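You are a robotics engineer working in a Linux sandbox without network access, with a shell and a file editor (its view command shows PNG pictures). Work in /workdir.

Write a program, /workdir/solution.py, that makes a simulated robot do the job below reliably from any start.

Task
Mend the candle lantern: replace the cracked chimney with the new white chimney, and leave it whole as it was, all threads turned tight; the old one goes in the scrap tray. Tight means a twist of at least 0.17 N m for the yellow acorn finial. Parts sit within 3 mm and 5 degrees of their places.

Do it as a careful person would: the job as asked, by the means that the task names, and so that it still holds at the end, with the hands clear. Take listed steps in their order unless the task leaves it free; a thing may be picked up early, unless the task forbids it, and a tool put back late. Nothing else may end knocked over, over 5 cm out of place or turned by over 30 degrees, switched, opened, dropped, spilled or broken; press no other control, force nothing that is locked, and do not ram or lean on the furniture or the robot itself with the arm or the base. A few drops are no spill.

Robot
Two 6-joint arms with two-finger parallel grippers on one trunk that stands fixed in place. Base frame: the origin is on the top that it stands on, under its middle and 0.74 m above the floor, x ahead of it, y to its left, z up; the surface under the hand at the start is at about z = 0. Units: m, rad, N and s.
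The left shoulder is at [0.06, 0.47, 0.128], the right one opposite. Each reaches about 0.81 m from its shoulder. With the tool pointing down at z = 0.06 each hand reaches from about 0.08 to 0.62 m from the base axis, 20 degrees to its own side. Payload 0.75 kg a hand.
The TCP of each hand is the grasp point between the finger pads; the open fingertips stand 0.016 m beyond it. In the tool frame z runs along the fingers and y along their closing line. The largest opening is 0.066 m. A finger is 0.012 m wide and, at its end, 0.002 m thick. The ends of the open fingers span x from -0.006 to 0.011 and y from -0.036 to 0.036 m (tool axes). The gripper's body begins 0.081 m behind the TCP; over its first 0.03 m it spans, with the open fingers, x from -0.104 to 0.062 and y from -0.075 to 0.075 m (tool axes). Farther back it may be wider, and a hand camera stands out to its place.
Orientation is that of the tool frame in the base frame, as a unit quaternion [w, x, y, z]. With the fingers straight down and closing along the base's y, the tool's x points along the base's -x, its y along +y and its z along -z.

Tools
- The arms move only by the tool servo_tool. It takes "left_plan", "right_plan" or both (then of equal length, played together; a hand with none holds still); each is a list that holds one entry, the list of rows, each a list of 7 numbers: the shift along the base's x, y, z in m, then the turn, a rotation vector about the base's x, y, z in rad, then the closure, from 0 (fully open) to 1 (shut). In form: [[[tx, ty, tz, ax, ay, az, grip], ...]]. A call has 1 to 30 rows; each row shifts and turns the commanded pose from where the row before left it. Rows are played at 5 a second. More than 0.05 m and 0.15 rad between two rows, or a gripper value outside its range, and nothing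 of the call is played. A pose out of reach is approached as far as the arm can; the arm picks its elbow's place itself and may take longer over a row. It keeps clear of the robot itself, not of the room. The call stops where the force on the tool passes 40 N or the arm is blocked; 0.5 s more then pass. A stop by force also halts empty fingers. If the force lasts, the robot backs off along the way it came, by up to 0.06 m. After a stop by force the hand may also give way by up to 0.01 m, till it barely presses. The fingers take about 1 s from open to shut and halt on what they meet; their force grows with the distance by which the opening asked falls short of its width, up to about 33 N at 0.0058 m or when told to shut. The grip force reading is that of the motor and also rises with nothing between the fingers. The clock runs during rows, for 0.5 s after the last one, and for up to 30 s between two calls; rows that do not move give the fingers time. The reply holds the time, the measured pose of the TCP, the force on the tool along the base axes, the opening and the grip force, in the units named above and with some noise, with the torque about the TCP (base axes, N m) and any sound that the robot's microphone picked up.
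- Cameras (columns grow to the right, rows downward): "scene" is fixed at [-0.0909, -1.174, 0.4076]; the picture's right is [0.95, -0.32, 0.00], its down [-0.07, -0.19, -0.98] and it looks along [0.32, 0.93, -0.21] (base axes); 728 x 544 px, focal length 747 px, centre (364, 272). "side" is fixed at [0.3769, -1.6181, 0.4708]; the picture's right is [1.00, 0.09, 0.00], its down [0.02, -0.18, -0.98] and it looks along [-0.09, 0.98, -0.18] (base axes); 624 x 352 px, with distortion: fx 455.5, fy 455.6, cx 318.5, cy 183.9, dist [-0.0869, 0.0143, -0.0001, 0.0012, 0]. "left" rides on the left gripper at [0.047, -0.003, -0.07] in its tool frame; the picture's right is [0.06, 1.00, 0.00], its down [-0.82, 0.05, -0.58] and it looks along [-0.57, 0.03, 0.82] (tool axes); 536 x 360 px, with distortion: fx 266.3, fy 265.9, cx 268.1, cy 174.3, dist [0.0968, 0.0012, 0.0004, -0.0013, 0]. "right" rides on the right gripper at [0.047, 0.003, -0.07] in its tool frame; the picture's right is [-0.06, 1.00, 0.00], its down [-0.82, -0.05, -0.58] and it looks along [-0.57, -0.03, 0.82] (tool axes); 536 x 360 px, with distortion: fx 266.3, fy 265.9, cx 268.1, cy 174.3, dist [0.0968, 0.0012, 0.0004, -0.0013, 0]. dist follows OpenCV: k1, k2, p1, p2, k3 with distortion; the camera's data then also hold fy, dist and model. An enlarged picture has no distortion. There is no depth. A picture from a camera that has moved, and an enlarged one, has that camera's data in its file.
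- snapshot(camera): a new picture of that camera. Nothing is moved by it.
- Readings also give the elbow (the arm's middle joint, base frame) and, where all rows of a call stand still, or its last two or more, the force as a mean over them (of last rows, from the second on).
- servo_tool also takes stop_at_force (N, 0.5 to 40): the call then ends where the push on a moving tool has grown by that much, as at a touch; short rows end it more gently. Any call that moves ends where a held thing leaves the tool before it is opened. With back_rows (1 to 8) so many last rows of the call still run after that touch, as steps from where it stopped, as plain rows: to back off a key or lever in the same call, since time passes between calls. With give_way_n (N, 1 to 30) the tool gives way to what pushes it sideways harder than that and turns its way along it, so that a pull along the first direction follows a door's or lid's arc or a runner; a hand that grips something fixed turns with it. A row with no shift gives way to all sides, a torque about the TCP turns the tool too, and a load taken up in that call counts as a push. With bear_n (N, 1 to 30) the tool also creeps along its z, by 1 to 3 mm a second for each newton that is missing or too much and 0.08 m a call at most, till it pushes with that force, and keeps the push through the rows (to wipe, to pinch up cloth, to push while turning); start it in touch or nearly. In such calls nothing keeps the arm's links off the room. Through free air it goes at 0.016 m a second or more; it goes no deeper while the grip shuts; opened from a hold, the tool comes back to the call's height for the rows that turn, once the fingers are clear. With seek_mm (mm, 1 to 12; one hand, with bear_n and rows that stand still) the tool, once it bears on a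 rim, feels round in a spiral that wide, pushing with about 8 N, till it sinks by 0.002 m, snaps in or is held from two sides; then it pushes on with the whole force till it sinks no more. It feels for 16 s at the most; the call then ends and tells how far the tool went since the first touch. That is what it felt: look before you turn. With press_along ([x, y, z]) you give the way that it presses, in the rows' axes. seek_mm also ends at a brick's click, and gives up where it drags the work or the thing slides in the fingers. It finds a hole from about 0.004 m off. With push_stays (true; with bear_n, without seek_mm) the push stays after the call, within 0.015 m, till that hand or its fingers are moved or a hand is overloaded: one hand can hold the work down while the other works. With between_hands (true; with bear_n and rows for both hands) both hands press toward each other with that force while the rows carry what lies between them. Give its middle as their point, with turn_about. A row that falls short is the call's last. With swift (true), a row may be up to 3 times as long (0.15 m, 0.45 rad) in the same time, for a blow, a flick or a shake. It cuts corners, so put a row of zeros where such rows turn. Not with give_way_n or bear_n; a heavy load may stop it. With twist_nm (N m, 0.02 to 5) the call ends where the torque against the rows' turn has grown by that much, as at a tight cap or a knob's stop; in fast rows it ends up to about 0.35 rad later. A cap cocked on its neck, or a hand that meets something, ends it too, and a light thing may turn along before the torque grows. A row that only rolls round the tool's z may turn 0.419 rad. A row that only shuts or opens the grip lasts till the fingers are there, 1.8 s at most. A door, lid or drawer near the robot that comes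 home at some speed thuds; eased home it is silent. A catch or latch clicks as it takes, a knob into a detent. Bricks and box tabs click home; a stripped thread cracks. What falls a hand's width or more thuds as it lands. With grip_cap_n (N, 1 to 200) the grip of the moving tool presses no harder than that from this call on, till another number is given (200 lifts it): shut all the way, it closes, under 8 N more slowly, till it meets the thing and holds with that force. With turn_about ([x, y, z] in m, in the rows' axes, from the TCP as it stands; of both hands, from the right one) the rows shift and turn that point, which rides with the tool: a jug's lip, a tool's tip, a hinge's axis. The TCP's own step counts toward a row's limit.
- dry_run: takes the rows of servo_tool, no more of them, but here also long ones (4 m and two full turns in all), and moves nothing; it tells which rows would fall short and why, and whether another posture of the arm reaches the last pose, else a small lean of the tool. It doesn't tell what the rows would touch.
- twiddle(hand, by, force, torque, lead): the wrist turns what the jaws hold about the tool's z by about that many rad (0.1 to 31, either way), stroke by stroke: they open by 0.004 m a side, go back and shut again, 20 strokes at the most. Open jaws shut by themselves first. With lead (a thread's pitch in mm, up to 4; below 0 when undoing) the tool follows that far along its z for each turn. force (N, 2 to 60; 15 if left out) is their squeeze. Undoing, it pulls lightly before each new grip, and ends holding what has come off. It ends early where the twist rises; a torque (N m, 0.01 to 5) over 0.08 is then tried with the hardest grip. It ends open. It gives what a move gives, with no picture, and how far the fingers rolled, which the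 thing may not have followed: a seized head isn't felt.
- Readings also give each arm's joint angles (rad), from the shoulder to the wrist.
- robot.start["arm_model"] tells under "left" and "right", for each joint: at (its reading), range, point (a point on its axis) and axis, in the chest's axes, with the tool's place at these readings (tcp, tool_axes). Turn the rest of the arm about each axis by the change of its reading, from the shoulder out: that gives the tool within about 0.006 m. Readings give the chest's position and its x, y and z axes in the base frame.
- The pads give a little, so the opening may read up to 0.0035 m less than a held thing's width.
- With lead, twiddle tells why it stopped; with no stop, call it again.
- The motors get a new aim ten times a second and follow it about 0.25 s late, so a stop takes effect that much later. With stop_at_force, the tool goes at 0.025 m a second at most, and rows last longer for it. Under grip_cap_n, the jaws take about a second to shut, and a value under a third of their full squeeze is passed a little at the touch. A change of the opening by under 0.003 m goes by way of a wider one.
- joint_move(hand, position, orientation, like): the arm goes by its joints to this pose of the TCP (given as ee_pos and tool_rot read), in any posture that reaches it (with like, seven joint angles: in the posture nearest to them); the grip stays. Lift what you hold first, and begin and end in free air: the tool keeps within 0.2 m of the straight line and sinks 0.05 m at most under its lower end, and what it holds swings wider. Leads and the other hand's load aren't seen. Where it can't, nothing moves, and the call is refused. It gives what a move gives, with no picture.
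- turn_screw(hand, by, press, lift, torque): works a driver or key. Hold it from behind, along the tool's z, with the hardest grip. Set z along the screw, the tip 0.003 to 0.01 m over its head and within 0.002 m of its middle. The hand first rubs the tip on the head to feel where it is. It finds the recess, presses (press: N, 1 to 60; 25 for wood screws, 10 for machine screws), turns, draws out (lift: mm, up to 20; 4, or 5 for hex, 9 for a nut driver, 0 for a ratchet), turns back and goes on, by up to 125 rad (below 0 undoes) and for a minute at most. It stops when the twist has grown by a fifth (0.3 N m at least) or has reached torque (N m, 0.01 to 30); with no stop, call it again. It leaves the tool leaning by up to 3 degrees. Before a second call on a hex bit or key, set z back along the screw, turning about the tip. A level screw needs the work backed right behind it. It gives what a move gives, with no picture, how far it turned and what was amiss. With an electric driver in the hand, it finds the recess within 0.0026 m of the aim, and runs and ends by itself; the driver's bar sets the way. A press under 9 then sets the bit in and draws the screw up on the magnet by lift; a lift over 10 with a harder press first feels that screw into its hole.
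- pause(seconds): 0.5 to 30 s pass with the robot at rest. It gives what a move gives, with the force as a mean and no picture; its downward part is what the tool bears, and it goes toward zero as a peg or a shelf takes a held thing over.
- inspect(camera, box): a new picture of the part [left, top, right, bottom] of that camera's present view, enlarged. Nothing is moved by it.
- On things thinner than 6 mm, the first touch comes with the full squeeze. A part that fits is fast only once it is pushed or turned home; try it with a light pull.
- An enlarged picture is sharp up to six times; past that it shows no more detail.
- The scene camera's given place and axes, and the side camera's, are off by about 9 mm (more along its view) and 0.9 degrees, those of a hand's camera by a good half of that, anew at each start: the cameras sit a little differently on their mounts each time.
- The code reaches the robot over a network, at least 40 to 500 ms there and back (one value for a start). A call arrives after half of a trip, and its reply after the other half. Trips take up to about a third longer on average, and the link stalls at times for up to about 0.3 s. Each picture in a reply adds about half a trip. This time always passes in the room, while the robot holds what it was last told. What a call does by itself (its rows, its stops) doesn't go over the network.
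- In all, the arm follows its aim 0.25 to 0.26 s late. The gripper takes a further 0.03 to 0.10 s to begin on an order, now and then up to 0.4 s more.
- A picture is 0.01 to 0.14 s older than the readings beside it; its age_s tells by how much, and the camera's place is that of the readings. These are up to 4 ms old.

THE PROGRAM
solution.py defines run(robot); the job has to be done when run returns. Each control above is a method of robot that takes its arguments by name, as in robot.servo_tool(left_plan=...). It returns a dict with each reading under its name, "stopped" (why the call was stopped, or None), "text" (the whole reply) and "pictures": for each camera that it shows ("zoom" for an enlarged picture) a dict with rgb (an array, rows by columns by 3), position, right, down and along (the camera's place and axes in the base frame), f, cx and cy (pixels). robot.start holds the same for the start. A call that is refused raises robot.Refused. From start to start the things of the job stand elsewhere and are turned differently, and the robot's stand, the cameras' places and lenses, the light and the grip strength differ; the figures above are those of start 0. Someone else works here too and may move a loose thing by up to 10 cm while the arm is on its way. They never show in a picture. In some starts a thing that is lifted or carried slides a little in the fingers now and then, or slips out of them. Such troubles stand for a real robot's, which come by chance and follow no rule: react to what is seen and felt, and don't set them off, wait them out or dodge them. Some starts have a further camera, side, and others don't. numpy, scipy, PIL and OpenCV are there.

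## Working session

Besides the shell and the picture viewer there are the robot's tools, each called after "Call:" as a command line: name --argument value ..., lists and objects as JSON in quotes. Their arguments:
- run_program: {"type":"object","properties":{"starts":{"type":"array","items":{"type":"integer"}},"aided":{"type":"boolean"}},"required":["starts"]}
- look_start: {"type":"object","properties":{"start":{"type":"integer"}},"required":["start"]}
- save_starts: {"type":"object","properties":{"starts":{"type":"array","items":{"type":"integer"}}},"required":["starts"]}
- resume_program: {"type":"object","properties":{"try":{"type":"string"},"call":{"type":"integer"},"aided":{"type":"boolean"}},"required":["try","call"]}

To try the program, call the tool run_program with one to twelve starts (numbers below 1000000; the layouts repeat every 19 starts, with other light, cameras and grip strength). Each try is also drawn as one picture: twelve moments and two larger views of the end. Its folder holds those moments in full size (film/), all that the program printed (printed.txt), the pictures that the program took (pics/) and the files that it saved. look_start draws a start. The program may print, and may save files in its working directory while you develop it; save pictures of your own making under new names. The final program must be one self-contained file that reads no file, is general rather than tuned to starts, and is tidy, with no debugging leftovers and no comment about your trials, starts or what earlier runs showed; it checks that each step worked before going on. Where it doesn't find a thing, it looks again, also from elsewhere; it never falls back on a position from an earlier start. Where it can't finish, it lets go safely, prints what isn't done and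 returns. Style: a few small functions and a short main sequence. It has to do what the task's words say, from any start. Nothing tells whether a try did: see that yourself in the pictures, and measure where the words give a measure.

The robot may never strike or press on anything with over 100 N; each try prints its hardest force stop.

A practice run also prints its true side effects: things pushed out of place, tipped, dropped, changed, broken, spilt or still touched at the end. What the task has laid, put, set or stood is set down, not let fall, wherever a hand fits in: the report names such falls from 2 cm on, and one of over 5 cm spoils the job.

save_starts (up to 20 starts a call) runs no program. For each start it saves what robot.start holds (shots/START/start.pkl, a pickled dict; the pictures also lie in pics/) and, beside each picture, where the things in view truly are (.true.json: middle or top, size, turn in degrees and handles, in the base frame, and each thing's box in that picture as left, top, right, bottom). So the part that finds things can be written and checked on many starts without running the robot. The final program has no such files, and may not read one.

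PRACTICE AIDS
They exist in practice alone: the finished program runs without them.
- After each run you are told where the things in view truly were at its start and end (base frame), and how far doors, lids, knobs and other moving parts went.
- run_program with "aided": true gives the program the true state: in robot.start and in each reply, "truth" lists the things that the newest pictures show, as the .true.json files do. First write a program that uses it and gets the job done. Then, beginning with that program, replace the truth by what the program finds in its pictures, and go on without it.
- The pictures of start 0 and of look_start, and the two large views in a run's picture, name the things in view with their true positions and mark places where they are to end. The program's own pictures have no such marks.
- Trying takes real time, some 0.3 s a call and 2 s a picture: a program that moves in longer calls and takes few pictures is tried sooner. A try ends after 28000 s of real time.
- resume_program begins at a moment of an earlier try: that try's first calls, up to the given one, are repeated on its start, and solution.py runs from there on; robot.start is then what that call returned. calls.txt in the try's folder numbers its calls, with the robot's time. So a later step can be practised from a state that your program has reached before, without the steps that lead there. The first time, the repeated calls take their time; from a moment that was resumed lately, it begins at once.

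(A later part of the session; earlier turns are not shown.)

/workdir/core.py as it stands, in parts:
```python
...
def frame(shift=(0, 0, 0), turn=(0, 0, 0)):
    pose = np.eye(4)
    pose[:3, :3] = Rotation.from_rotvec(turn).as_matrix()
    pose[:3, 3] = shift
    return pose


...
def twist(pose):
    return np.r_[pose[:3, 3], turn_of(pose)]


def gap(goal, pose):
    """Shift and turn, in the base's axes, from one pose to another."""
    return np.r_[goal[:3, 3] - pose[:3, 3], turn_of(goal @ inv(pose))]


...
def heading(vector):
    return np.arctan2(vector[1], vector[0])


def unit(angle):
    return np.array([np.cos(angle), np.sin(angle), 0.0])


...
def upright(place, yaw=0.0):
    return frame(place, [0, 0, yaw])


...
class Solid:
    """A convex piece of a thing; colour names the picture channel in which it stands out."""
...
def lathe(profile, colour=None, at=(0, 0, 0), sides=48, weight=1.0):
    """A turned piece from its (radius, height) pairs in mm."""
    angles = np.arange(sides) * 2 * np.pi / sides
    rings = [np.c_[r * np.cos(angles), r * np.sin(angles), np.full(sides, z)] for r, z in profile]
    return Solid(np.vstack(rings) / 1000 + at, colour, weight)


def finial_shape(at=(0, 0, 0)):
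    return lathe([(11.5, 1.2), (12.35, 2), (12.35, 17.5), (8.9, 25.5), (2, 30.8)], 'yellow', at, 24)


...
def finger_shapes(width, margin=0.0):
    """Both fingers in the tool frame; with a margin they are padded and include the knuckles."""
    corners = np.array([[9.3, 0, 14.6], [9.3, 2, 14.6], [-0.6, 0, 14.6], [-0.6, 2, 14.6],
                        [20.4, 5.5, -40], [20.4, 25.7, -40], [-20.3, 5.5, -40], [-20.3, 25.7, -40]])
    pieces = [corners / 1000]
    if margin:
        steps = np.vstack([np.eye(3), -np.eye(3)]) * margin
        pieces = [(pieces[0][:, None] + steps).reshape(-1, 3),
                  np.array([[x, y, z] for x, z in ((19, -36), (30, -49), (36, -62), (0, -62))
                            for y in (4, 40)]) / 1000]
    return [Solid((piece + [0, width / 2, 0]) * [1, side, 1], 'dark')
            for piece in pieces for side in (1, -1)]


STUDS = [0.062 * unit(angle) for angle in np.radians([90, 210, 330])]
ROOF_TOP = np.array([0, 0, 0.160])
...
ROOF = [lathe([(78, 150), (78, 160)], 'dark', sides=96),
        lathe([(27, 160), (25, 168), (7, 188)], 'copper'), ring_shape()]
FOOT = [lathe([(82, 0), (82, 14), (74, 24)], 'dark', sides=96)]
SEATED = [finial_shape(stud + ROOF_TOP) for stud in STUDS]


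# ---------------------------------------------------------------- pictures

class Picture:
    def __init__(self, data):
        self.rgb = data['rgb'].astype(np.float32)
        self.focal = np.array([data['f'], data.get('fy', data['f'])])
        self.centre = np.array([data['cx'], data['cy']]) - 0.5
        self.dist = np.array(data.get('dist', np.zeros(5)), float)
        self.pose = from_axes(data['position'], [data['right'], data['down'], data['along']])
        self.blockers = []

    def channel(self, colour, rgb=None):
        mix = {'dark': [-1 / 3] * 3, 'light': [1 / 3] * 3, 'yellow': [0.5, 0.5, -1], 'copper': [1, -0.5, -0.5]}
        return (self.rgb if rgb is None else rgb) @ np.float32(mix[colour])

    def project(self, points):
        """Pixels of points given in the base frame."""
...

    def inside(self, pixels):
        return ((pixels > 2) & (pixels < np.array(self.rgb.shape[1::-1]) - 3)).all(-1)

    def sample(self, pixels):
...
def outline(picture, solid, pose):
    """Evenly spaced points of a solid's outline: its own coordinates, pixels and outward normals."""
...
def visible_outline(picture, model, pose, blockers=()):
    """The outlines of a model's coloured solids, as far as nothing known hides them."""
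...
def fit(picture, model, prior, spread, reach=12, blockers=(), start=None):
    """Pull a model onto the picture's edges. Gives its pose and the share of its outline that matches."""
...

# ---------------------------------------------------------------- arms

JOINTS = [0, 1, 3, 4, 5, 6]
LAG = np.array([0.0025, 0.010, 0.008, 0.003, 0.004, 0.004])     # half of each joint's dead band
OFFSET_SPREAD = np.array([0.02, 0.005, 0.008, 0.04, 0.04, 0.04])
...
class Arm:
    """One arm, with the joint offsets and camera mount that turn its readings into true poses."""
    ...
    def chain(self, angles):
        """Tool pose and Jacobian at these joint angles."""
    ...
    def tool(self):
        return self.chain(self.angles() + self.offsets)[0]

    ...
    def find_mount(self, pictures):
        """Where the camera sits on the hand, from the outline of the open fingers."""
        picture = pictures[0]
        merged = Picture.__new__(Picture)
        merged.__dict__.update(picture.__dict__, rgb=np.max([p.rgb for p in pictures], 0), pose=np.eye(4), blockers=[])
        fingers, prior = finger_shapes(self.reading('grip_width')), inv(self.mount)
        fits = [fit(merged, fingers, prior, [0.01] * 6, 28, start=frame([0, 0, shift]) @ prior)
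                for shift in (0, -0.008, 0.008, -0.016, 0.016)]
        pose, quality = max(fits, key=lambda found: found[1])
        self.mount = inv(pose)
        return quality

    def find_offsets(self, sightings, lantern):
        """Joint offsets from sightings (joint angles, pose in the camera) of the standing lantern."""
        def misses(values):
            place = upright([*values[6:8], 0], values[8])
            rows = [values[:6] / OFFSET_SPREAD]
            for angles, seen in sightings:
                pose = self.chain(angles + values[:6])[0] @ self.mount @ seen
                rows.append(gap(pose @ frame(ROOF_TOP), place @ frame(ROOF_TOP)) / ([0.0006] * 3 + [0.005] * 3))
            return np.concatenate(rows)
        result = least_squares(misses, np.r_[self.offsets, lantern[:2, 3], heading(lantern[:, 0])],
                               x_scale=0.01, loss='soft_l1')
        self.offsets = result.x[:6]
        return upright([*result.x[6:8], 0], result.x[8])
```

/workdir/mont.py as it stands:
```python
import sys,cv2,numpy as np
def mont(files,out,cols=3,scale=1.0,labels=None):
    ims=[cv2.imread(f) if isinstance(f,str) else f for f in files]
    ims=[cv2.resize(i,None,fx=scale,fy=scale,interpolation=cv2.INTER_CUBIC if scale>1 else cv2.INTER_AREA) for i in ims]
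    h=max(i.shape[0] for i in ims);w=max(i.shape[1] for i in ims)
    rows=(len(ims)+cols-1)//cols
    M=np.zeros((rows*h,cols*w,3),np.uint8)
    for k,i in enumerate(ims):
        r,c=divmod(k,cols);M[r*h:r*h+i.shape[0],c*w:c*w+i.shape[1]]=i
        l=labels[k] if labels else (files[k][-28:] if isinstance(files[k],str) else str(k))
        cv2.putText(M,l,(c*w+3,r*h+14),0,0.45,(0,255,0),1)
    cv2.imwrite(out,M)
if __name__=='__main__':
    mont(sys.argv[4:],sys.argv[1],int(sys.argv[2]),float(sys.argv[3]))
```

View /workdir/v/b.png

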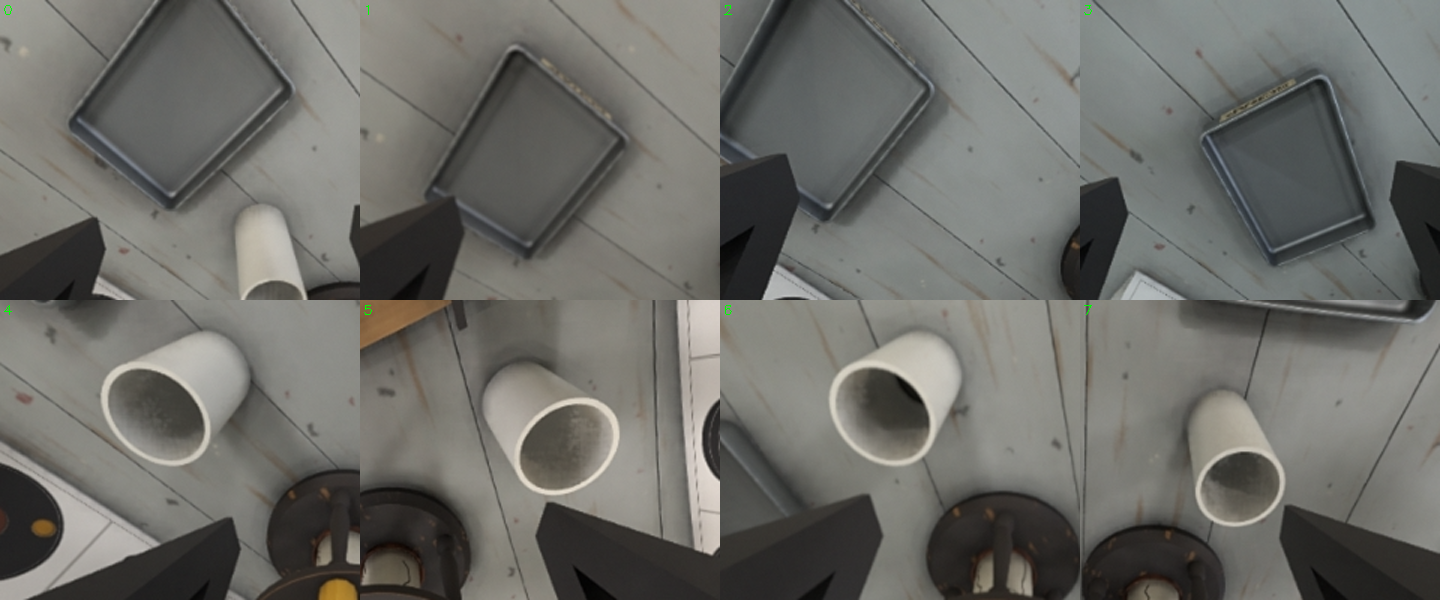

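```bash
cd /workdir && python3 - <<'E'
s=open('core.py').read()
s=s.replace('''

# ---------------------------------------------------------------- arms
''','''

class Thing:
    """Something on the table: its solids, the probes that betray it, and where it was last seen.

    A probe is a colour, a point of that colour and a point beside it (mm). Round things turn
    their probes to face the camera; the others are tried at each of their turns (degrees)."""

    def __init__(self, name, model, probes, turns=None):
        self.name, self.model, self.probes, self.turns = name, model, probes, turns
        self.pose = None

    @property
    def place(self):
        return self.pose[:3, 3]


def likely_poses(picture, thing, places, count=3):
    """The few standing poses, out of these places, at which a thing's probes answer best."""
    places = places[picture.inside(picture.project(places + thing.probes[0][1] / 1000), -40)]
    if not len(places):
        return []
    away = heading((places - picture.pose[:3, 3]).T)
    yaws = away[None] if thing.turns is None else np.radians(thing.turns)[:, None] + 0 * away
    logs = np.log(cv2.GaussianBlur(picture.rgb, (0, 0), 1) + 10)
    logs[picture.hidden()] = np.nan
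    scores = np.zeros(yaws.shape)
    for colour, *pair in thing.probes:
        shade = picture.channel(colour, logs)
        values = []
        for x, y, z in np.array(pair) / 1000:
            turned = (x + 1j * y) * np.exp(1j * yaws)
            pixels = picture.project(places + np.stack([turned.real, turned.imag, z + 0 * yaws], -1))
            values.append(cv2.remap(shade, pixels.astype(np.float32), None, cv2.INTER_NEAREST, borderValue=np.nan))
        scores += np.nan_to_num(np.clip((values[0] - values[1]) / CONTRAST[colour], -1, 1)) / len(thing.probes)
    found = []
    while len(found) < count and scores.max() > 0.35:
        turn, best = np.unravel_index(scores.argmax(), scores.shape)
        found.append((upright(places[best], yaws[turn, best]), scores.max()))
        scores[:, norm(places - places[best], axis=1) < 0.02] = 0
    return found


# ---------------------------------------------------------------- arms
''')
s=s.replace("""    def inside(self, pixels):
        return ((pixels > 2) & (pixels < np.array(self.rgb.shape[1::-1]) - 3)).all(-1)
""","""    def inside(self, pixels, margin=3):
        return ((pixels >= margin) & (pixels < np.array(self.rgb.shape[1::-1]) - margin)).all(-1)

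    def hidden(self):
        \"\"\"Mask of the pixels that show the hand and what it holds.\"\"\"
        mask = np.zeros(self.rgb.shape[:2], np.uint8)
        for solid, pose in self.blockers:
            pixels = outline(self, solid, pose)[1]
            if len(pixels):
                cv2.fillPoly(mask, [pixels.clip(-3000, 3000).round().astype(np.int32)], 1)
        return mask > 0
""")
s=s.replace("""class Picture:
""","""MIX = {'dark': [-1 / 3] * 3, 'light': [1 / 3] * 3, 'yellow': [0.5, 0.5, -1], 'copper': [1, -0.5, -0.5]}
CONTRAST = {'dark': 0.4, 'light': 0.3, 'yellow': 0.8, 'copper': 0.35}


class Picture:
""").replace("""        mix = {'dark': [-1 / 3] * 3, 'light': [1 / 3] * 3, 'yellow': [0.5, 0.5, -1], 'copper': [1, -0.5, -0.5]}
        return (self.rgb if rgb is None else rgb) @ np.float32(mix[colour])""","""        return (self.rgb if rgb is None else rgb) @ np.float32(MIX[colour])""")
s=s.replace('''SEATED = [finial_shape(stud + ROOF_TOP) for stud in STUDS]
''','''SEATED = [finial_shape(stud + ROOF_TOP) for stud in STUDS]
CHIMNEY = [lathe([(28, 0), (28, 124)], 'light'), lathe([(24.6, 124.3), (24.6, 124.4)], 'dark')]
TRAY = [Solid(np.array([[x * a, y * b, z] for a, b in ((60, 75), (55, 80)) for x in (-1, 1) for y in (-1, 1)
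                        for z in (0, 30)]) / 1000, 'dark')]


def around(radius, degrees, height):
    return radius * unit(np.radians(degrees)) + [0, 0, height]


WHOLE_PROBES = ([('yellow', around(62, a, 176), around(55, a + 60, 160)) for a in (90, 210, 330)] * 2
                + [('copper', around(0, 0, 172), around(55, a, 160)) for a in (30, 150, 270)])
CHIMNEY_PROBES = ([('light', around(24, a, z), around(36, a, z)) for a in (90, 270) for z in (30, 60, 90)]
                  + [('light', around(28, a, 112), around(8, a, 124)) for a in (135, 180, 225)]
                  + [('light', around(28, 180, 12), around(38, 180, 0))])
TRAY_PROBES = [('dark', np.array([x * a, y * b, 15]), np.array([x * c, y * d, 15]))
               for a, b, c, d in ((56, 20, 80, 20), (56, 60, 80, 60), (15, 76, 15, 100), (42, 76, 42, 100))
               for x in (-1, 1) for y in (-1, 1)]
''')
open('core.py','w').write(s)
E
cat > off.py <<'E'
from core import *
import pickle,time,sys
np.set_printoptions(precision=3,suppress=True,linewidth=200)
class R: pass
def show(pose): return 'p%s tilt%s yaw%.1f'%((pose[:3,3]*1e3).round(1),np.degrees(pose[:2,2]).round(1),np.degrees(heading(pose[:,0])))
def load(n,run='014'):
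    s,D=pickle.load(open(f'runs/{run}_start{n}/data.pkl','rb')); r=R(); r.start=s
    arms={k:Arm(r,k) for k in('left','right')}; T={}
    for d in D+[s]:
        for t in d['truth']:
            if 'centre' in t: T[t['name']]=upright([*t['centre'][:2],0],np.radians(t['yaw']))
    return arms,D,T
def pic(a,d):
    p=Picture(d['pic']); p.angles=d['angles']; tool=a.chain(p.angles+a.offsets)[0]; p.pose=tool@a.mount
    p.blockers=[(s,tool) for s in finger_shapes(d['width'],.0015)]; return p
def grid(step,x0=.05,x1=.5,y0=-.5,y1=.3): return np.array([[x,y,0] for x in np.arange(x0,x1,step) for y in np.arange(y0,y1,step)])
def draw(p,model,pose,img=None):
    img=p.rgb[...,::-1].astype(np.uint8).copy() if img is None else img
    for s,pts,px,n in visible_outline(p,model,pose):
        for u in px: cv2.circle(img,tuple(np.round(u*8).astype(int)),4,(0,255,0),-1,cv2.LINE_AA,3)
    return img
E
cat > t11.py <<'E'
from off import *
lan=Thing('l',ROOF+FOOT+SEATED,WHOLE_PROBES,np.arange(0,120,12))
for n in range(19,25):
    arms,D,T=load(n); L=T['black candle lantern']
    for k,a in arms.items():
        E=[d for d in D if d['arm']==k]
        q=a.find_mount([pic(a,d) for d in E[:3]]); print(n,k,'mount q %.2f'%q)
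        for d in E:
            p=pic(a,d); t=time.time(); c=likely_poses(p,lan,grid(.008)); t=time.time()-t; out=''
            for pose,sc in c[:2]:
                f=[fit(p,lan.model,pose@frame(turn=[0,0,j*2*np.pi/3]),[.02]*3+[.06,.06,.2],18) for j in range(3)]
                F,q=max(f,key=lambda x:x[1]); e=gap(F,L)
                out+=' | sc %.2f q %s err %s %.0f'%(sc,np.array([x[1] for x in f]).round(2),(e[:3]*1e3).round(),np.degrees(e[5]))
            print('  ',d['tag'],'%.1fs'%t,out)
E
python3 t11.py
```

```text
19 left mount q 0.91
   survey 0.1s 
   survey 0.2s  | sc 0.99 q [0.79 0.77 0.87] err [ 12.  -1. -11.] 2 | sc 0.75 q [0.79 0.77 0.87] err [ 12.  -1. -11.] 2
   survey 0.2s  | sc 0.46 q [0.19 0.16 0.18] err [  8. -85. -10.] 145 | sc 0.41 q [0.13 0.12 0.13] err [-27. -63.   2.] 140
   near 0.1s  | sc 0.91 q [0.7 0.7 0.8] err [  1.  -3. -10.] 2 | sc 0.77 q [0.21 0.28 0.4 ] err [-2.  1. -6.] 3
   near 0.1s  | sc 1.00 q [0.75 0.75 0.83] err [  3.   0. -10.] 1 | sc 0.72 q [0.51 0.49 0.54] err [  3.   0. -12.] -1
   near 0.2s  | sc 1.00 q [0.82 0.81 0.89] err [ 6. -7. -9.] 2 | sc 1.00 q [0.82 0.81 0.9 ] err [ 6. -7. -9.] 2
19 right mount q 0.75
   survey 0.1s 
   survey 0.2s  | sc 0.67 q [0.71 0.67 0.72] err [ 23. -22. -13.] -4 | sc 0.57 q [0.21 0.25 0.25] err [61. -6.  4.] -8
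   survey 0.2s  | sc 0.61 q [0.12 0.13 0.14] err [-114.  -31.    7.] -2 | sc 0.60 q [0.18 0.15 0.15] err [-103.    9.   -1.] 126
   near 0.2s  | sc 1.00 q [0.78 0.78 0.84] err [ 12. -19.  -4.] -4 | sc 0.84 q [0.78 0.78 0.84] err [ 12. -19.  -4.] -4
   near 0.3s  | sc 1.00 q [0.79 0.79 0.88] err [ 15. -23.  -4.] -4 | sc 1.00 q [0.8  0.78 0.88] err [ 15. -23.  -4.] -4
   near 0.2s  | sc 1.00 q [0.8  0.81 0.82] err [ 14. -11.  -8.] -4 | sc 0.84 q [0.8  0.8  0.82] err [ 14. -11.  -8.] -5
20 left mount q 0.79
   survey 0.1s 
   survey 0.2s  | sc 0.74 q [0.78 0.79 0.87] err [ 15. -24.  18.] 3 | sc 0.65 q [0.78 0.78 0.87] err [ 15. -24.  18.] 3
   survey 0.2s  | sc 0.56 q [0.13 0.12 0.11] err [-141.  170.   -3.] -171 | sc 0.47 q [0.12 0.11 0.12] err [-177.  165.   -1.] -153
   near 0.1s  | sc 1.00 q [0.73 0.74 0.83] err [ -2. -26.   4.] 3 | sc 0.63 q [0.18 0.18 0.18] err [100. -72.  -0.] 12
   near 0.1s  | sc 1.00 q [0.74 0.75 0.84] err [ -4. -24.   6.] 3 | sc 0.91 q [0.74 0.76 0.84] err [ -4. -24.   6.] 3
   near 0.2s  | sc 1.00 q [0.82 0.82 0.89] err [ 16. -28.  12.] 3 | sc 0.98 q [0.82 0.82 0.89] err [ 16. -28.  12.] 3
20 right mount q 1.00
   survey 0.1s 
   survey 0.2s  | sc 0.90 q [0.75 0.76 0.75] err [28.  3.  7.] -124 | sc 0.73 q [0.75 0.76 0.75] err [28.  3.  7.] -124
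   survey 0.2s  | sc 0.60 q [0.11 0.11 0.13] err [-102.  -64.   -8.] 11 | sc 0.60 q [0.15 0.18 0.16] err [-102.  -17.   -0.] -126
   near 0.1s  | sc 1.00 q [0.78 0.76 0.8 ] err [9. 5. 3.] -4 | sc 0.82 q [0.78 0.76 0.8 ] err [9. 5. 3.] -4
   near 0.2s  | sc 0.85 q [0.78 0.77 0.83] err [10.  3.  4.] -4 | sc 0.84 q [0.78 0.77 0.83] err [10.  3.  4.] -4
   near 0.2s  | sc 1.00 q [0.8  0.81 0.83] err [20. 10.  4.] -4 | sc 0.81 q [0.82 0.82 0.83] err [20. 10.  4.] -4
21 left mount q 0.81
   survey 0.1s  | sc 0.35 q [0.07 0.08 0.09] err [ 43. 269.   0.] 52
   survey 0.4s  | sc 0.69 q [0.17 0.15 0.12] err [205.  21.   3.] 165 | sc 0.60 q [0.14 0.13 0.13] err [  5. 294.  -4.] 142
   survey 0.3s  | sc 1.00 q [0.83 0.84 0.92] err [-14.   1.  -3.] 1 | sc 0.96 q [0.83 0.84 0.92] err [-14.   1.  -3.] 1
   near 0.2s  | sc 1.00 q [0.73 0.73 0.81] err [-13.  -1.   2.] 1 | sc 0.78 q [0.72 0.73 0.81] err [-13.  -1.   2.] 1
   near 0.5s  | sc 0.98 q [0.78 0.78 0.86] err [-15.   1.  -0.] 1 | sc 0.58 q [0.23 0.21 0.21] err [ 34. -40.  -7.] 175
   near 0.2s  | sc 1.00 q [0.81 0.8  0.87] err [ -9. -10.  11.] 1 | sc 0.86 q [0.81 0.79 0.86] err [ -9. -10.  10.] 1
21 right mount q 0.89
   survey 0.1s  | sc 0.51 q [0.09 0.08 0.11] err [ 194. -340.   -1.] 18 | sc 0.44 q [0.12 0.08 0.11] err [ 240. -299.  -10.] 87
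   survey 0.2s  | sc 0.67 q [0.17 0.18 0.15] err [133.  18.   0.] -89 | sc 0.57 q [0.24 0.24 0.24] err [218.  74.   7.] 110
   survey 0.2s  | sc 1.00 q [0.83 0.81 0.87] err [15. 15. 11.] -0 | sc 0.92 q [0.83 0.81 0.87] err [15. 15. 11.] -0
   near 0.1s  | sc 1.00 q [0.72 0.71 0.8 ] err [11. 11.  2.] -1 | sc 0.72 q [0.21 0.22 0.22] err [19. 71.  4.] -59
   near 0.1s  | sc 1.00 q [0.74 0.72 0.83] err [11. 12.  5.] -0 | sc 1.00 q [0.74 0.72 0.83] err [11. 12.  5.] -0
   near 0.2s  | sc 1.00 q [0.79 0.79 0.86] err [15.  7. -4.] -1 | sc 1.00 q [0.79 0.79 0.86] err [15.  7. -4.] -1
22 left mount q 0.78
   survey 0.1s 
   survey 0.2s  | sc 0.64 q [0.18 0.14 0.14] err [245.  69.  -6.] -178 | sc 0.62 q [0.14 0.12 0.12] err [196.  -1.   3.] 89
   survey 0.2s  | sc 0.98 q [0.81 0.83 0.9 ] err [ -4. -25.  12.] -0 | sc 0.87 q [0.81 0.83 0.9 ] err [ -4. -25.  12.] -0
   near 0.2s  | sc 1.00 q [0.75 0.77 0.83] err [  0. -17.   4.] -1 | sc 0.67 q [0.75 0.76 0.84] err [  0. -17.   4.] -1
   near 0.2s  | sc 0.99 q [0.78 0.77 0.85] err [ -2. -20.   6.] -1 | sc 0.65 q [0.12 0.13 0.11] err [ 21. -43.   3.] -136
   near 0.2s  | sc 0.99 q [0.83 0.8  0.91] err [  3. -14.   4.] -1 | sc 0.76 q [0.83 0.8  0.91] err [  3. -14.   4.] -1
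22 right mount q 0.90
   survey 0.2s 
   survey 0.2s  | sc 0.57 q [0.14 0.16 0.14] err [180. -15.   5.] -112 | sc 0.56 q [0.16 0.16 0.16] err [192.  99.  -3.] 109
   survey 0.2s  | sc 0.97 q [0.83 0.83 0.87] err [ 2. 18.  0.] 2 | sc 0.76 q [0.83 0.82 0.87] err [ 2. 18.  0.] 2
   near 0.1s  | sc 0.98 q [0.72 0.71 0.79] err [ 5. 10. -6.] 2 | sc 0.76 q [0.13 0.14 0.16] err [ 13.  59. -13.] 54
   near 0.2s  | sc 1.00 q [0.76 0.73 0.84] err [ 6. 12. -4.] 2 | sc 0.76 q [0.24 0.2  0.21] err [22. 74. -0.] -177
   near 0.2s  | sc 1.00 q [0.78 0.77 0.83] err [  2.   4. -11.] 2 | sc 0.65 q [0.78 0.76 0.84] err [  2.   4. -11.] 2
23 left mount q 1.00
   survey 0.1s 
   survey 0.2s  | sc 0.66 q [0.15 0.15 0.15] err [265. 125.   1.] 175 | sc 0.60 q [0.17 0.18 0.17] err [314. 161. -11.] -132
   survey 0.2s  | sc 1.00 q [0.83 0.82 0.87] err [ 3. 18. -8.] 2 | sc 1.00 q [0.83 0.82 0.87] err [ 3. 18. -8.] 2
   near 0.2s  | sc 0.91 q [0.7  0.7  0.79] err [-2. 17.  1.] 2 | sc 0.78 q [0.7  0.7  0.79] err [-2. 17.  1.] 2
   near 0.2s  | sc 1.00 q [0.77 0.77 0.84] err [ 0. 20. -1.] 2 | sc 0.62 q [0.27 0.28 0.27] err [ 47. -29.  -2.] -60
   near 0.1s  | sc 1.00 q [0.79 0.78 0.8 ] err [-6.  8.  5.] 1 | sc 1.00 q [0.79 0.79 0.81] err [-6.  8.  5.] 1
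23 right mount q 1.00
   survey 0.1s 
   survey 0.2s  | sc 0.60 q [0.1  0.14 0.1 ] err [197.  30.  -6.] -91 | sc 0.58 q [0.14 0.12 0.14] err [266. -36.   0.] 108
   survey 0.2s  | sc 0.96 q [0.81 0.81 0.87] err [12. -3. -1.] -1 | sc 0.81 q [0.81 0.8  0.87] err [12. -3. -1.] -1
   near 0.1s  | sc 0.96 q [0.73 0.71 0.8 ] err [ 6. -3. -1.] -1 | sc 0.71 q [0.13 0.13 0.13] err [ 97. 121.   4.] 103
   near 0.2s  | sc 1.00 q [0.75 0.73 0.81] err [ 8. -3. -1.] -1 | sc 0.68 q [0.12 0.13 0.14] err [ 80. 134.   1.] -36
   near 0.1s  | sc 1.00 q [0.77 0.78 0.82] err [ 7. -3. -4.] -1 | sc 0.71 q [0.77 0.77 0.82] err [ 7. -3. -4.] -1
24 left mount q 0.85
   survey 0.1s 
   survey 0.2s  | sc 0.55 q [0.11 0.09 0.12] err [ 57. 223.  -3.] -26 | sc 0.53 q [0.16 0.14 0.14] err [207. -38.  -7.] -154
   survey 0.4s  | sc 1.00 q [0.83 0.84 0.91] err [-8. -2. -0.] 1 | sc 0.79 q [0.83 0.84 0.91] err [-8. -2. -0.] 1
   near 0.2s  | sc 0.97 q [0.75 0.76 0.84] err [-9. -3.  1.] 1 | sc 0.60 q [0.75 0.76 0.84] err [-9. -3.  1.] 1
   near 0.2s  | sc 1.00 q [0.77 0.78 0.87] err [-9. -1.  0.] 1 | sc 0.81 q [0.77 0.78 0.87] err [-9. -1.  0.] 1
   near 0.1s  | sc 1.00 q [0.8  0.8  0.87] err [-5. -9.  7.] 2 | sc 0.66 q [0.8  0.8  0.86] err [-5. -9.  7.] 2
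24 right mount q 0.79
   survey 0.1s 
   survey 0.2s  | sc 0.59 q [0.17 0.17 0.18] err [207. -27.   4.] -12 | sc 0.55 q [0.18 0.17 0.17] err [209.  -5.  -9.] 173
   survey 0.2s  | sc 1.00 q [0.81 0.8  0.82] err [ 32. -17.  -9.] -4 | sc 0.75 q [0.81 0.8  0.82] err [ 32. -17.  -9.] -4
   near 0.1s  | sc 1.00 q [0.73 0.72 0.8 ] err [ 14. -13.  -5.] -4 | sc 0.88 q [0.73 0.73 0.79] err [ 14. -13.  -5.] -4
   near 0.2s  | sc 1.00 q [0.78 0.78 0.84] err [ 17. -16.  -4.] -4 | sc 0.74 q [0.78 0.77 0.85] err [ 17. -16.  -4.] -4
   near 0.2s  | sc 1.00 q [0.76 0.77 0.85] err [16. -3. -8.] -3 | sc 0.98 q [0.75 0.77 0.85] err [17. -3. -8.] -3
```

```bash
cd /workdir && python3 - <<'E'
s=open('core.py').read()
i=s.index("    def find_offsets(self")
s=s[:i].rstrip()+'''


def find_offsets(arms, sightings, lantern):
    """Both arms' joint offsets from sightings (arm, joint angles, pose in the camera) of the lantern.

    Gives the lantern's pose and the worst miss, in units of a sighting's usual error."""
    def misses(values):
        offsets = dict(zip(arms, values[3:].reshape(-1, 6)))
        roof = upright([*values[:2], 0], values[2]) @ frame(ROOF_TOP)
        rows = [offset / OFFSET_SPREAD for offset in offsets.values()]
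        for arm, angles, seen in sightings:
            pose = arm.chain(angles + offsets[arm])[0] @ arm.mount @ seen
            rows.append(gap(pose @ frame(ROOF_TOP), roof) / ([0.0006] * 3 + [0.005] * 3))
        return np.concatenate(rows)
    first = np.r_[lantern[:2, 3], heading(lantern[:, 0]), np.zeros(6 * len(arms))]
    result = least_squares(misses, first, x_scale=0.01, loss='soft_l1')
    for arm, offset in zip(arms, result.x[3:].reshape(-1, 6)):
        arm.offsets = offset
    return upright([*result.x[:2], 0], result.x[2]), abs(result.fun).max()
'''
open('core.py','w').write(s)
E
cat > t12.py <<'E'
from off import *
from mont import mont
lan=Thing('l',ROOF+FOOT+SEATED,WHOLE_PROBES,np.arange(0,120,12))
chim=Thing('c',CHIMNEY,CHIMNEY_PROBES); tray=Thing('t',TRAY,TRAY_PROBES,np.arange(0,180,10))
for n in range(19,25):
    arms,D,T=load(n); L=T['black candle lantern']; S=[]
    for k,a in arms.items():
        E=[d for d in D if d['arm']==k]
        q=a.find_mount([pic(a,d) for d in E[:3]])
        for d in E[3:]:
            p=pic(a,d); pose=likely_poses(p,lan,grid(.008))[0][0]
            F,q=max([fit(p,lan.model,pose@frame(turn=[0,0,j*2*np.pi/3]),[.02]*3+[.06,.06,.2],18) for j in range(3)],key=lambda x:x[1])
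            S.append((a,p.angles,inv(p.pose)@F))
    F,m=find_offsets(list(arms.values()),S,L); print(n,'miss %.1f'%m,gap(F,L)*1e3,[np.degrees(a.offsets).round(1) for a in arms.values()])
    pickle.dump({k:(a.offsets,a.mount) for k,a in arms.items()},open(f'runs/014_start{n}/cal.pkl','wb'))
    for th,name in((chim,'white chimney'),(tray,'scrap tray')):
        out=[]
        for d in D:
            p=pic(arms[d['arm']],d)
            for pose,sc in likely_poses(p,th,grid(.006),2):
                F,q=fit(p,th.model,pose,[.01,.01,.001,.003,.003,.1],8); e=gap(F,T[name])
                ok=norm(e[:2])<.02
                out.append((ok,round(sc,2),round(q,2),(e[:2]*1e3).round().tolist()))
        print('  ',name,'TRUE',[(float(o[1]),float(o[2]),*o[3]) for o in out if o[0]],'\n      FALSE',sorted([(float(o[1]),float(o[2])) for o in out if not o[0]],key=lambda x:-x[0]*x[1])[:4])
E
python3 t12.py
```

```text
19 miss 5.7 [3.201 4.105 0.    0.    0.    3.35 ] [array([-1.1, -0.3, -1.5,  0.1,  1.8, -2.4]), array([-0.1,  0. , -0. ,  1.3, -1.8, -3.9])]
   white chimney TRUE [(0.62, 0.83, 6.0, 2.0), (0.54, 0.93, 3.0, 3.0), (0.48, 0.96, 3.0, 4.0), (0.98, 0.99, 4.0, 4.0), (0.72, 1.0, 6.0, 3.0), (0.89, 0.99, 5.0, 2.0), (0.92, 0.92, 4.0, 2.0)] 
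      FALSE [(0.8, 0.32), (0.87, 0.29), (0.67, 0.32), (0.66, 0.23)]
   scrap tray TRUE [(0.82, 0.29, -9.0, 14.0), (0.57, 0.96, 1.0, -2.0), (0.86, 0.64, 9.0, 14.0)] 
      FALSE [(0.73, 0.4), (0.7, 0.41), (0.83, 0.32), (0.53, 0.47)]
20 miss 1.7 [-7.402  2.453  0.     0.     0.    -0.215] [array([-0.1,  0. ,  0.2, -1.9,  3. , -3.4]), array([ 0. ,  0. ,  0. ,  0.3,  1.2, -3.8])]
   white chimney TRUE [(0.96, 0.95, -7.0, 2.0), (0.8, 0.92, -8.0, 1.0), (0.8, 0.93, -7.0, -1.0), (0.84, 0.97, -7.0, -0.0)] 
      FALSE [(0.8, 0.28), (0.66, 0.29), (0.7, 0.25), (0.81, 0.21)]
   scrap tray TRUE [(0.78, 0.56, -7.0, 17.0), (0.7, 0.38, -18.0, -3.0), (0.56, 0.56, -8.0, 12.0), (0.88, 0.63, -3.0, 4.0)] 
      FALSE [(0.73, 0.49), (0.74, 0.39), (0.73, 0.39), (0.78, 0.36)]
21 miss 1.6 [-1.784  2.398  0.     0.     0.    -5.627] [array([ 1. ,  0.1,  0.2, -2.7, -0.3, -1.2]), array([-1.2,  0.1, -0.1,  2.2,  1.6, -0.9])]
   white chimney TRUE [(0.71, 0.84, -1.0, 1.0), (0.84, 0.98, 0.0, 2.0), (0.96, 0.94, -1.0, 2.0)] 
      FALSE [(0.64, 0.4), (0.76, 0.33), (0.87, 0.27), (0.66, 0.32)]
   scrap tray TRUE [(0.82, 0.39, 2.0, 11.0), (0.72, 0.47, 15.0, 0.0), (0.7, 0.44, 14.0, 1.0), (0.67, 0.79, -8.0, 6.0), (0.6, 0.68, 2.0, 2.0)] 
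      FALSE [(0.81, 0.39), (0.67, 0.39), (0.8, 0.32), (0.64, 0.37)]
22 miss 7.5 [-3.551  0.07   0.     0.     0.     6.449] [array([-0.5,  0.1,  0.2,  0.3,  2.1,  0.9]), array([-0.9, -0.1, -1.2,  1.7,  2.5,  1.5])]
   white chimney TRUE [(0.76, 0.91, -5.0, 2.0), (0.97, 0.98, -3.0, 2.0), (0.75, 0.97, -4.0, 1.0), (0.79, 0.77, -7.0, -3.0), (0.99, 0.77, -3.0, 1.0), (0.76, 0.79, -2.0, 2.0)] 
      FALSE [(0.9, 0.3), (0.86, 0.29), (0.72, 0.31), (0.9, 0.23)]
   scrap tray TRUE [(0.74, 0.7, 0.0, 4.0), (0.68, 0.75, -11.0, -5.0), (0.52, 0.59, 7.0, 10.0), (0.77, 0.48, -9.0, 12.0), (0.64, 0.57, 14.0, -3.0)] 
      FALSE [(0.78, 0.52), (0.84, 0.39), (0.7, 0.36), (0.8, 0.3)]
23 miss 1.8 [ 4.704  0.356  0.     0.     0.    -7.568] [array([ 0.7,  0.2,  0.4, -1.4, -2.5, -1.7]), array([-1.3, -0.2,  0. ,  1.3, -0.2, -1.4])]
   white chimney TRUE [(0.66, 0.67, 4.0, -0.0), (0.67, 0.9, 2.0, -1.0), (0.86, 0.26, -2.0, -2.0)] 
      FALSE [(0.71, 0.36), (0.62, 0.32), (0.69, 0.26), (0.75, 0.23)]
   scrap tray TRUE [(0.73, 0.58, -2.0, 8.0), (0.84, 0.41, 8.0, 0.0)] 
      FALSE [(0.68, 0.46), (0.8, 0.39), (0.74, 0.39), (0.82, 0.35)]
24 miss 1.9 [2.754 2.731 0.    0.    0.    9.381] [array([ 0.1,  0.1,  0. , -1.8,  0.1, -1.1]), array([-0.4, -0.1, -0.3,  1.3, -1.1, -4.5])]
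   white chimney TRUE [(0.77, 0.91, 3.0, 3.0), (0.72, 0.79, 4.0, 4.0), (0.87, 0.88, 4.0, 6.0), (0.83, 0.88, 4.0, 7.0)] 
      FALSE [(0.68, 0.36), (0.82, 0.27), (0.69, 0.28), (0.68, 0.28)]
   scrap tray TRUE [(0.88, 0.67, 9.0, 11.0)] 
      FALSE [(0.6, 0.48), (0.75, 0.33), (0.75, 0.32), (0.74, 0.31)]
```

```bash
cd /workdir && cat > t13.py <<'E'
from off import *
from mont import mont
ims=[]
for n in range(19,25):
    arms,D,T=load(n); cal=pickle.load(open(f'runs/014_start{n}/cal.pkl','rb'))
    for k,a in arms.items():
        E=[d for d in D if d['arm']==k]; m0=a.mount.copy(); out=''
        for sub in (E[:3],E[3:],E):
            a.mount=m0; q=a.find_mount([pic(a,d) for d in sub]); out+=' %.2f %s'%(q,(twist(inv(m0)@a.mount)*1e3).round(1))
        print(n,k,out)
        a.offsets,a.mount=cal[k]
    a=arms['right']; p=pic(a,D[7]); L=T['black candle lantern']
    F,q=fit(pic(a,D[9]),ROOF+FOOT+SEATED,L,[.01]*3+[.05]*3,18)
    Tr=F@inv(L)@T['scrap tray']; Tr=upright([*Tr[:2,3],0],heading(Tr[:,0]))
    im=draw(p,TRAY,Tr); ims.append(im[:220,100:400])
mont(ims,'v/b.png',3,1.7)
E
python3 t13.py
```

```text
19 left  0.91 [ -3.9  -2.2  10.9 -11.9  24.2 -11.3] 0.82 [  1.4   1.3  -0.1 -12.6   1.5   5. ] 0.82 [  1.5   1.3  -0.1 -12.5   1.3   5.1]
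19 right  0.75 [ -1.5  -4.8 -13.4   0.2  -2.2  -6.5] 0.75 [ -1.4  -4.9 -13.4  -0.1  -3.2  -6.7] 0.76 [ -1.5  -4.8 -13.4   0.1  -2.3  -6.6]
20 left  0.79 [-4.  -0.7 -5.5 -7.3  3.6 -6.4] 0.80 [-4.1 -0.7 -5.3 -7.5  4.3 -6.9] 0.80 [-4.  -0.7 -5.3 -7.3  4.4 -6.6]
20 right  1.00 [-0.8 -5.6  8.3 -2.3  8.3  2.4] 1.00 [-0.7 -5.6  8.3 -2.5  8.2  2.5] 1.00 [-0.8 -5.6  8.3 -2.2  8.3  2.4]
21 left  0.81 [ 2.  -2.3 -3.9  4.2  4.1 -1.4] 0.81 [ 2.  -2.3 -3.9  3.9  3.8 -1.5] 0.81 [ 2.  -2.3 -3.9  4.   4.  -1.4]
21 right  0.89 [-1.2  5.3  8.  -9.5 -2.4  2.9] 0.90 [-1.2  5.3  8.  -9.6 -2.6  2.9] 0.89 [-1.2  5.3  8.  -9.4 -2.4  2.9]
22 left  0.78 [-4.7 -0.7 -6.5  2.7 -6.4 -8.6] 0.78 [-4.7 -0.8 -6.5  1.9 -6.  -8.9] 0.78 [-4.7 -0.8 -6.5  2.4 -6.1 -8.7]
22 right  0.90 [  2.8  -4.5   8.9  -5.8 -29.5  13.5] 0.84 [-3.2 -1.5 -1.2 -6.9 -0.1 -5.8] 0.90 [  2.8  -4.5   8.9  -4.4 -29.7  13.3]
23 left  1.00 [ 2.3 -0.2  6.4  1.2 -1.   2.3] 1.00 [ 2.3 -0.2  6.4  0.6 -0.6  2.2] 1.00 [ 2.3 -0.2  6.4  0.6 -0.6  2.2]
23 right  1.00 [-0.3 -1.9  9.3 -1.8 -3.7 -5.3] 0.99 [-0.3 -2.   9.4 -2.9 -3.7 -5.6] 1.00 [-0.3 -1.9  9.3 -2.2 -3.8 -5.4]
24 left  0.85 [-3.8  4.2  4.2  7.   2.1 -4.5] 0.85 [-3.9  4.2  4.2  6.8  2.6 -4.7] 0.85 [-3.9  4.2  4.2  6.9  2.3 -4.6]
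24 right  0.79 [ 1.   4.7 -5.4  1.8 -2.1 -0.8] 0.76 [ 1.1  4.6 -5.4  1.8 -2.8 -0.9] 0.79 [ 1.1  4.7 -5.4  1.8 -2.4 -0.8]
```

View /workdir/v/b.png

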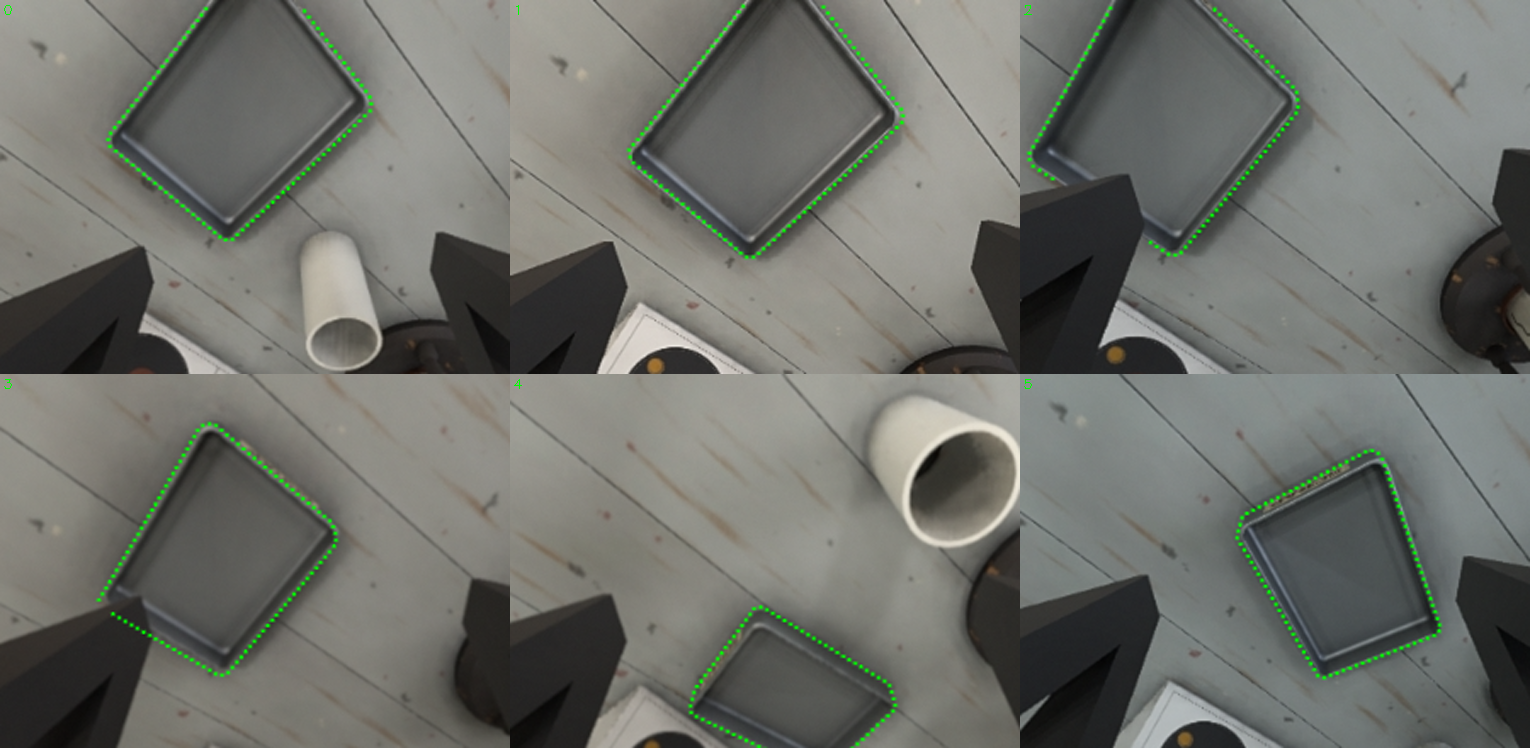

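```bash
cd /workdir && cat > t14.py <<'E'
from off import *
from mont import mont
ims=[]
for n,k,sl in ((19,'right',slice(0,6)),(22,'right',slice(3,6)),(22,'right',slice(0,3)),(23,'right',slice(0,6))):
    arms,D,T=load(n); a=arms[k]
    E=[d for d in D if d['arm']==k][sl]; q=a.find_mount([pic(a,d) for d in E])
    p=pic(a,E[0]); p.rgb=np.max([d['pic']['rgb'] for d in E],0).astype(np.float32); p.blockers=[]; p.pose=np.eye(4)
    p.rgb=255*(p.rgb/255)**.6
    ims.append(draw(p,finger_shapes(E[0]['width']),inv(a.mount))[90:])
mont(ims,'v/b.png',2,1.5)
E
python3 t14.py
```

```text
(no output)
```

View /workdir/v/b.png

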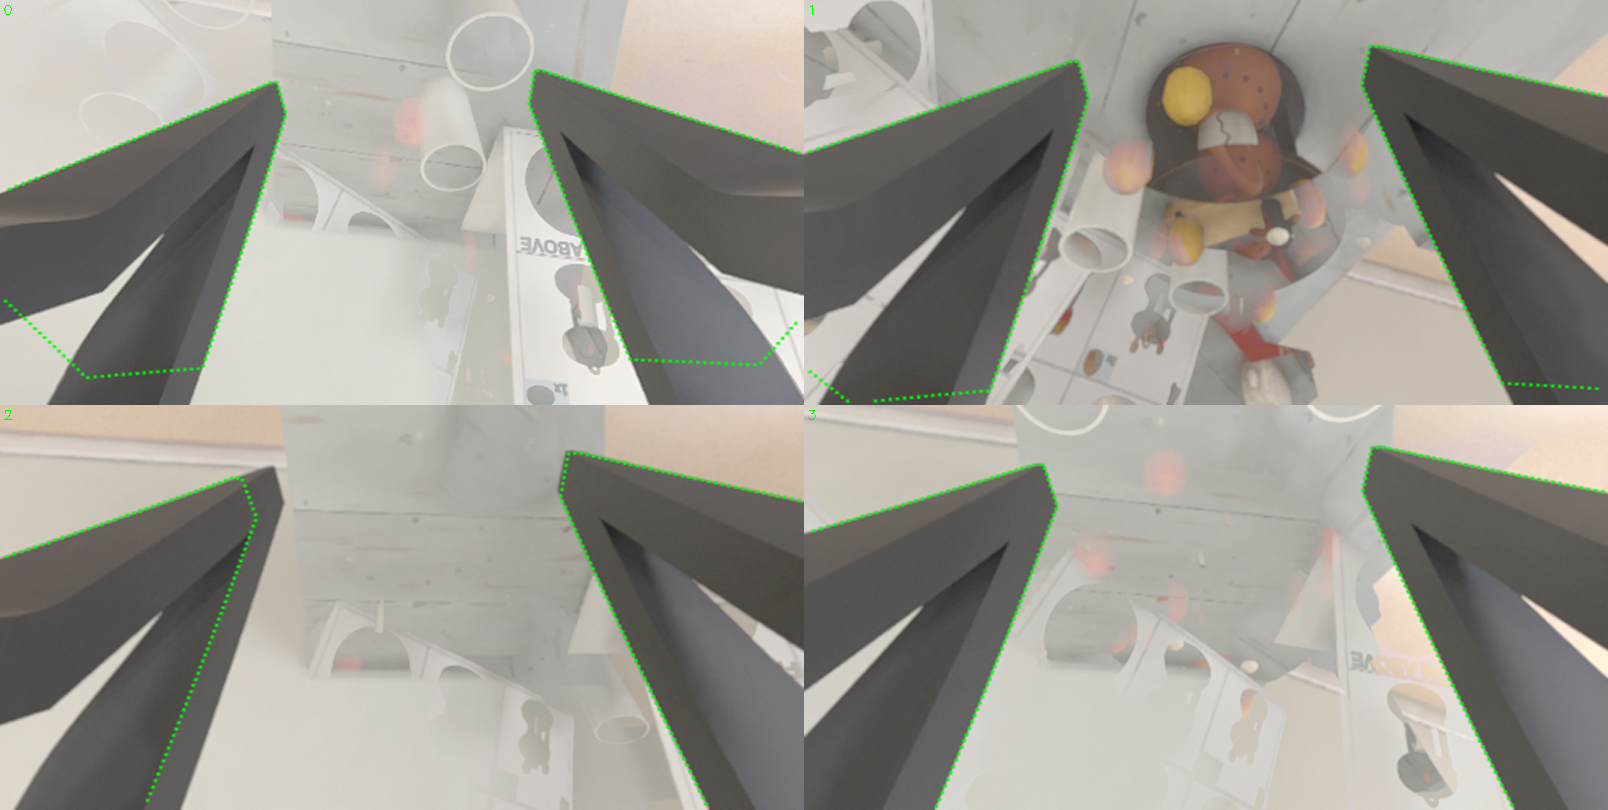

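```bash
cd /workdir && python3 - <<'E'
s=open('core.py').read()
s=s.replace("""                        [20.4, 5.5, -40], [20.4, 25.7, -40], [-20.3, 5.5, -40], [-20.3, 25.7, -40]])""",
"""                        [22.8, 6.27, -52], [22.8, 30.9, -52], [-24.6, 6.27, -52], [-24.6, 30.9, -52]])""")
i=s.index("        picture = pictures[0]"); j=s.index("        fingers, prior =")
s=s[:i]+"""        merged = copy.copy(pictures[0])
        brightest = np.max([picture.rgb for picture in pictures], 0)
        merged.rgb = np.maximum(brightest, 0.5 * np.percentile(brightest, 75)).astype(np.float32)
        merged.pose, merged.blockers = np.eye(4), []
"""+s[j:]
s="import copy\n\n"+s
i=s.index("TRAY = "); j=s.index("def around")
s=s[:i]+"""TRAY = [Solid(np.array([[x * a, y * b, z] for a, b in ((56.5, 73), (53, 76.5)) for x in (-1, 1) for y in (-1, 1)
                        for z in (29, 29.1)]) / 1000, 'dark')]


"""+s[j:]
open('core.py','w').write(s)
t=open('t12.py').read()
t=t.replace("q=a.find_mount([pic(a,d) for d in E[:3]])","q=a.find_mount([pic(a,d) for d in E[:3]]); print('mount %.2f'%q,end=' ')")
t=t.replace("F,q=fit(p,th.model,pose,[.01,.01,.001,.003,.003,.1],8)","F,q=fit(p,th.model,pose,[.01,.01,.001,.003,.003,.1],12)").replace("((chim,'white chimney'),(tray,'scrap tray'))","((tray,'scrap tray'),)").replace("ok=norm(e[:2])<.02","ok=norm(e[:2])<.03")
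open('t12.py','w').write(t)
E
python3 t12.py
```

```text
mount 0.94 mount 0.88 19 miss 2.3 [ 4.631  4.752  0.     0.     0.    -1.156] [array([-1. , -0.1,  0.2,  0.1, -0.2, -1.1]), array([-0.2,  0.1, -0.1,  1.4, -1.9, -4. ])]
   scrap tray TRUE [(0.85, 0.26, -8.0, 6.0), (0.62, 0.93, 7.0, 2.0), (0.81, 0.48, 6.0, 1.0)] 
      FALSE [(0.54, 0.66), (0.74, 0.4), (0.68, 0.39), (0.75, 0.28)]
mount 0.93 mount 0.91 20 miss 2.2 [-7.224  2.662  0.     0.     0.     5.046] [array([-0.1, -0. ,  0.2, -2.1,  3. , -2.9]), array([-0.1, -0. , -0. ,  0.4,  1.2, -4.1])]
   scrap tray TRUE [(0.76, 0.65, -2.0, 0.0), (0.56, 0.68, -4.0, 1.0), (0.49, 0.22, 23.0, -13.0), (0.88, 0.49, -5.0, -0.0)] 
      FALSE [(0.71, 0.44), (0.65, 0.47), (0.74, 0.36), (0.68, 0.36)]
mount 0.93 mount 0.98 21 miss 2.0 [-1.972  2.42   0.     0.     0.    -1.68 ] [array([ 1.1,  0.1,  0.2, -2.9, -0.3, -0.7]), array([-1.3, -0.1, -0. ,  2.3,  1.4, -1.2])]
   scrap tray TRUE [(0.81, 0.75, -2.0, -2.0), (0.72, 0.29, 19.0, -5.0), (0.62, 0.65, -5.0, 1.0), (0.43, 0.24, 28.0, -8.0), (0.59, 0.67, -6.0, 1.0)] 
      FALSE [(0.58, 0.49), (0.7, 0.33), (0.8, 0.27), (0.74, 0.29)]
mount 0.92 mount 0.97 22 miss 3.1 [-2.394  0.225  0.     0.     0.     4.273] [array([-0.7,  0.1,  0.1,  0.4,  2. ,  0.5]), array([-0.5,  0.2,  0.2,  1.3,  0.8,  3.7])]
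   scrap tray TRUE [(0.75, 0.68, -2.0, -2.0), (0.62, 1.0, -6.0, -1.0), (0.5, 0.85, 5.0, -1.0), (0.81, 0.98, -6.0, -0.0), (0.64, 0.55, -23.0, 15.0)] 
      FALSE [(0.84, 0.29), (0.79, 0.3), (0.79, 0.29), (0.79, 0.28)]
mount 0.99 mount 0.97 23 miss 1.7 [ 5.102 -0.005  0.     0.     0.    -7.283] [array([ 0.6,  0.1,  0.3, -1.2, -2.7, -1.7]), array([-1.4, -0.3,  0.1,  1.4, -0.4, -1.5])]
   scrap tray TRUE [(0.68, 0.76, 1.0, -1.0), (0.84, 0.78, 3.0, -3.0), (0.71, 0.55, -17.0, -5.0)] 
      FALSE [(0.75, 0.46), (0.83, 0.37), (0.67, 0.39), (0.49, 0.5)]
mount 0.88 mount 0.95 24 miss 1.9 [ 1.12   2.632  0.     0.     0.    10.72 ] [array([ 0.4,  0. ,  0. , -2. ,  0.2, -0.5]), array([-0.3, -0.3, -0.2,  1.3, -1.1, -4.3])]
   scrap tray TRUE [(0.38, 0.69, 4.0, 3.0), (0.91, 0.76, 1.0, 3.0), (0.55, 0.43, 21.0, -2.0)] 
      FALSE [(0.77, 0.31), (0.66, 0.35), (0.7, 0.33), (0.72, 0.32)]
```

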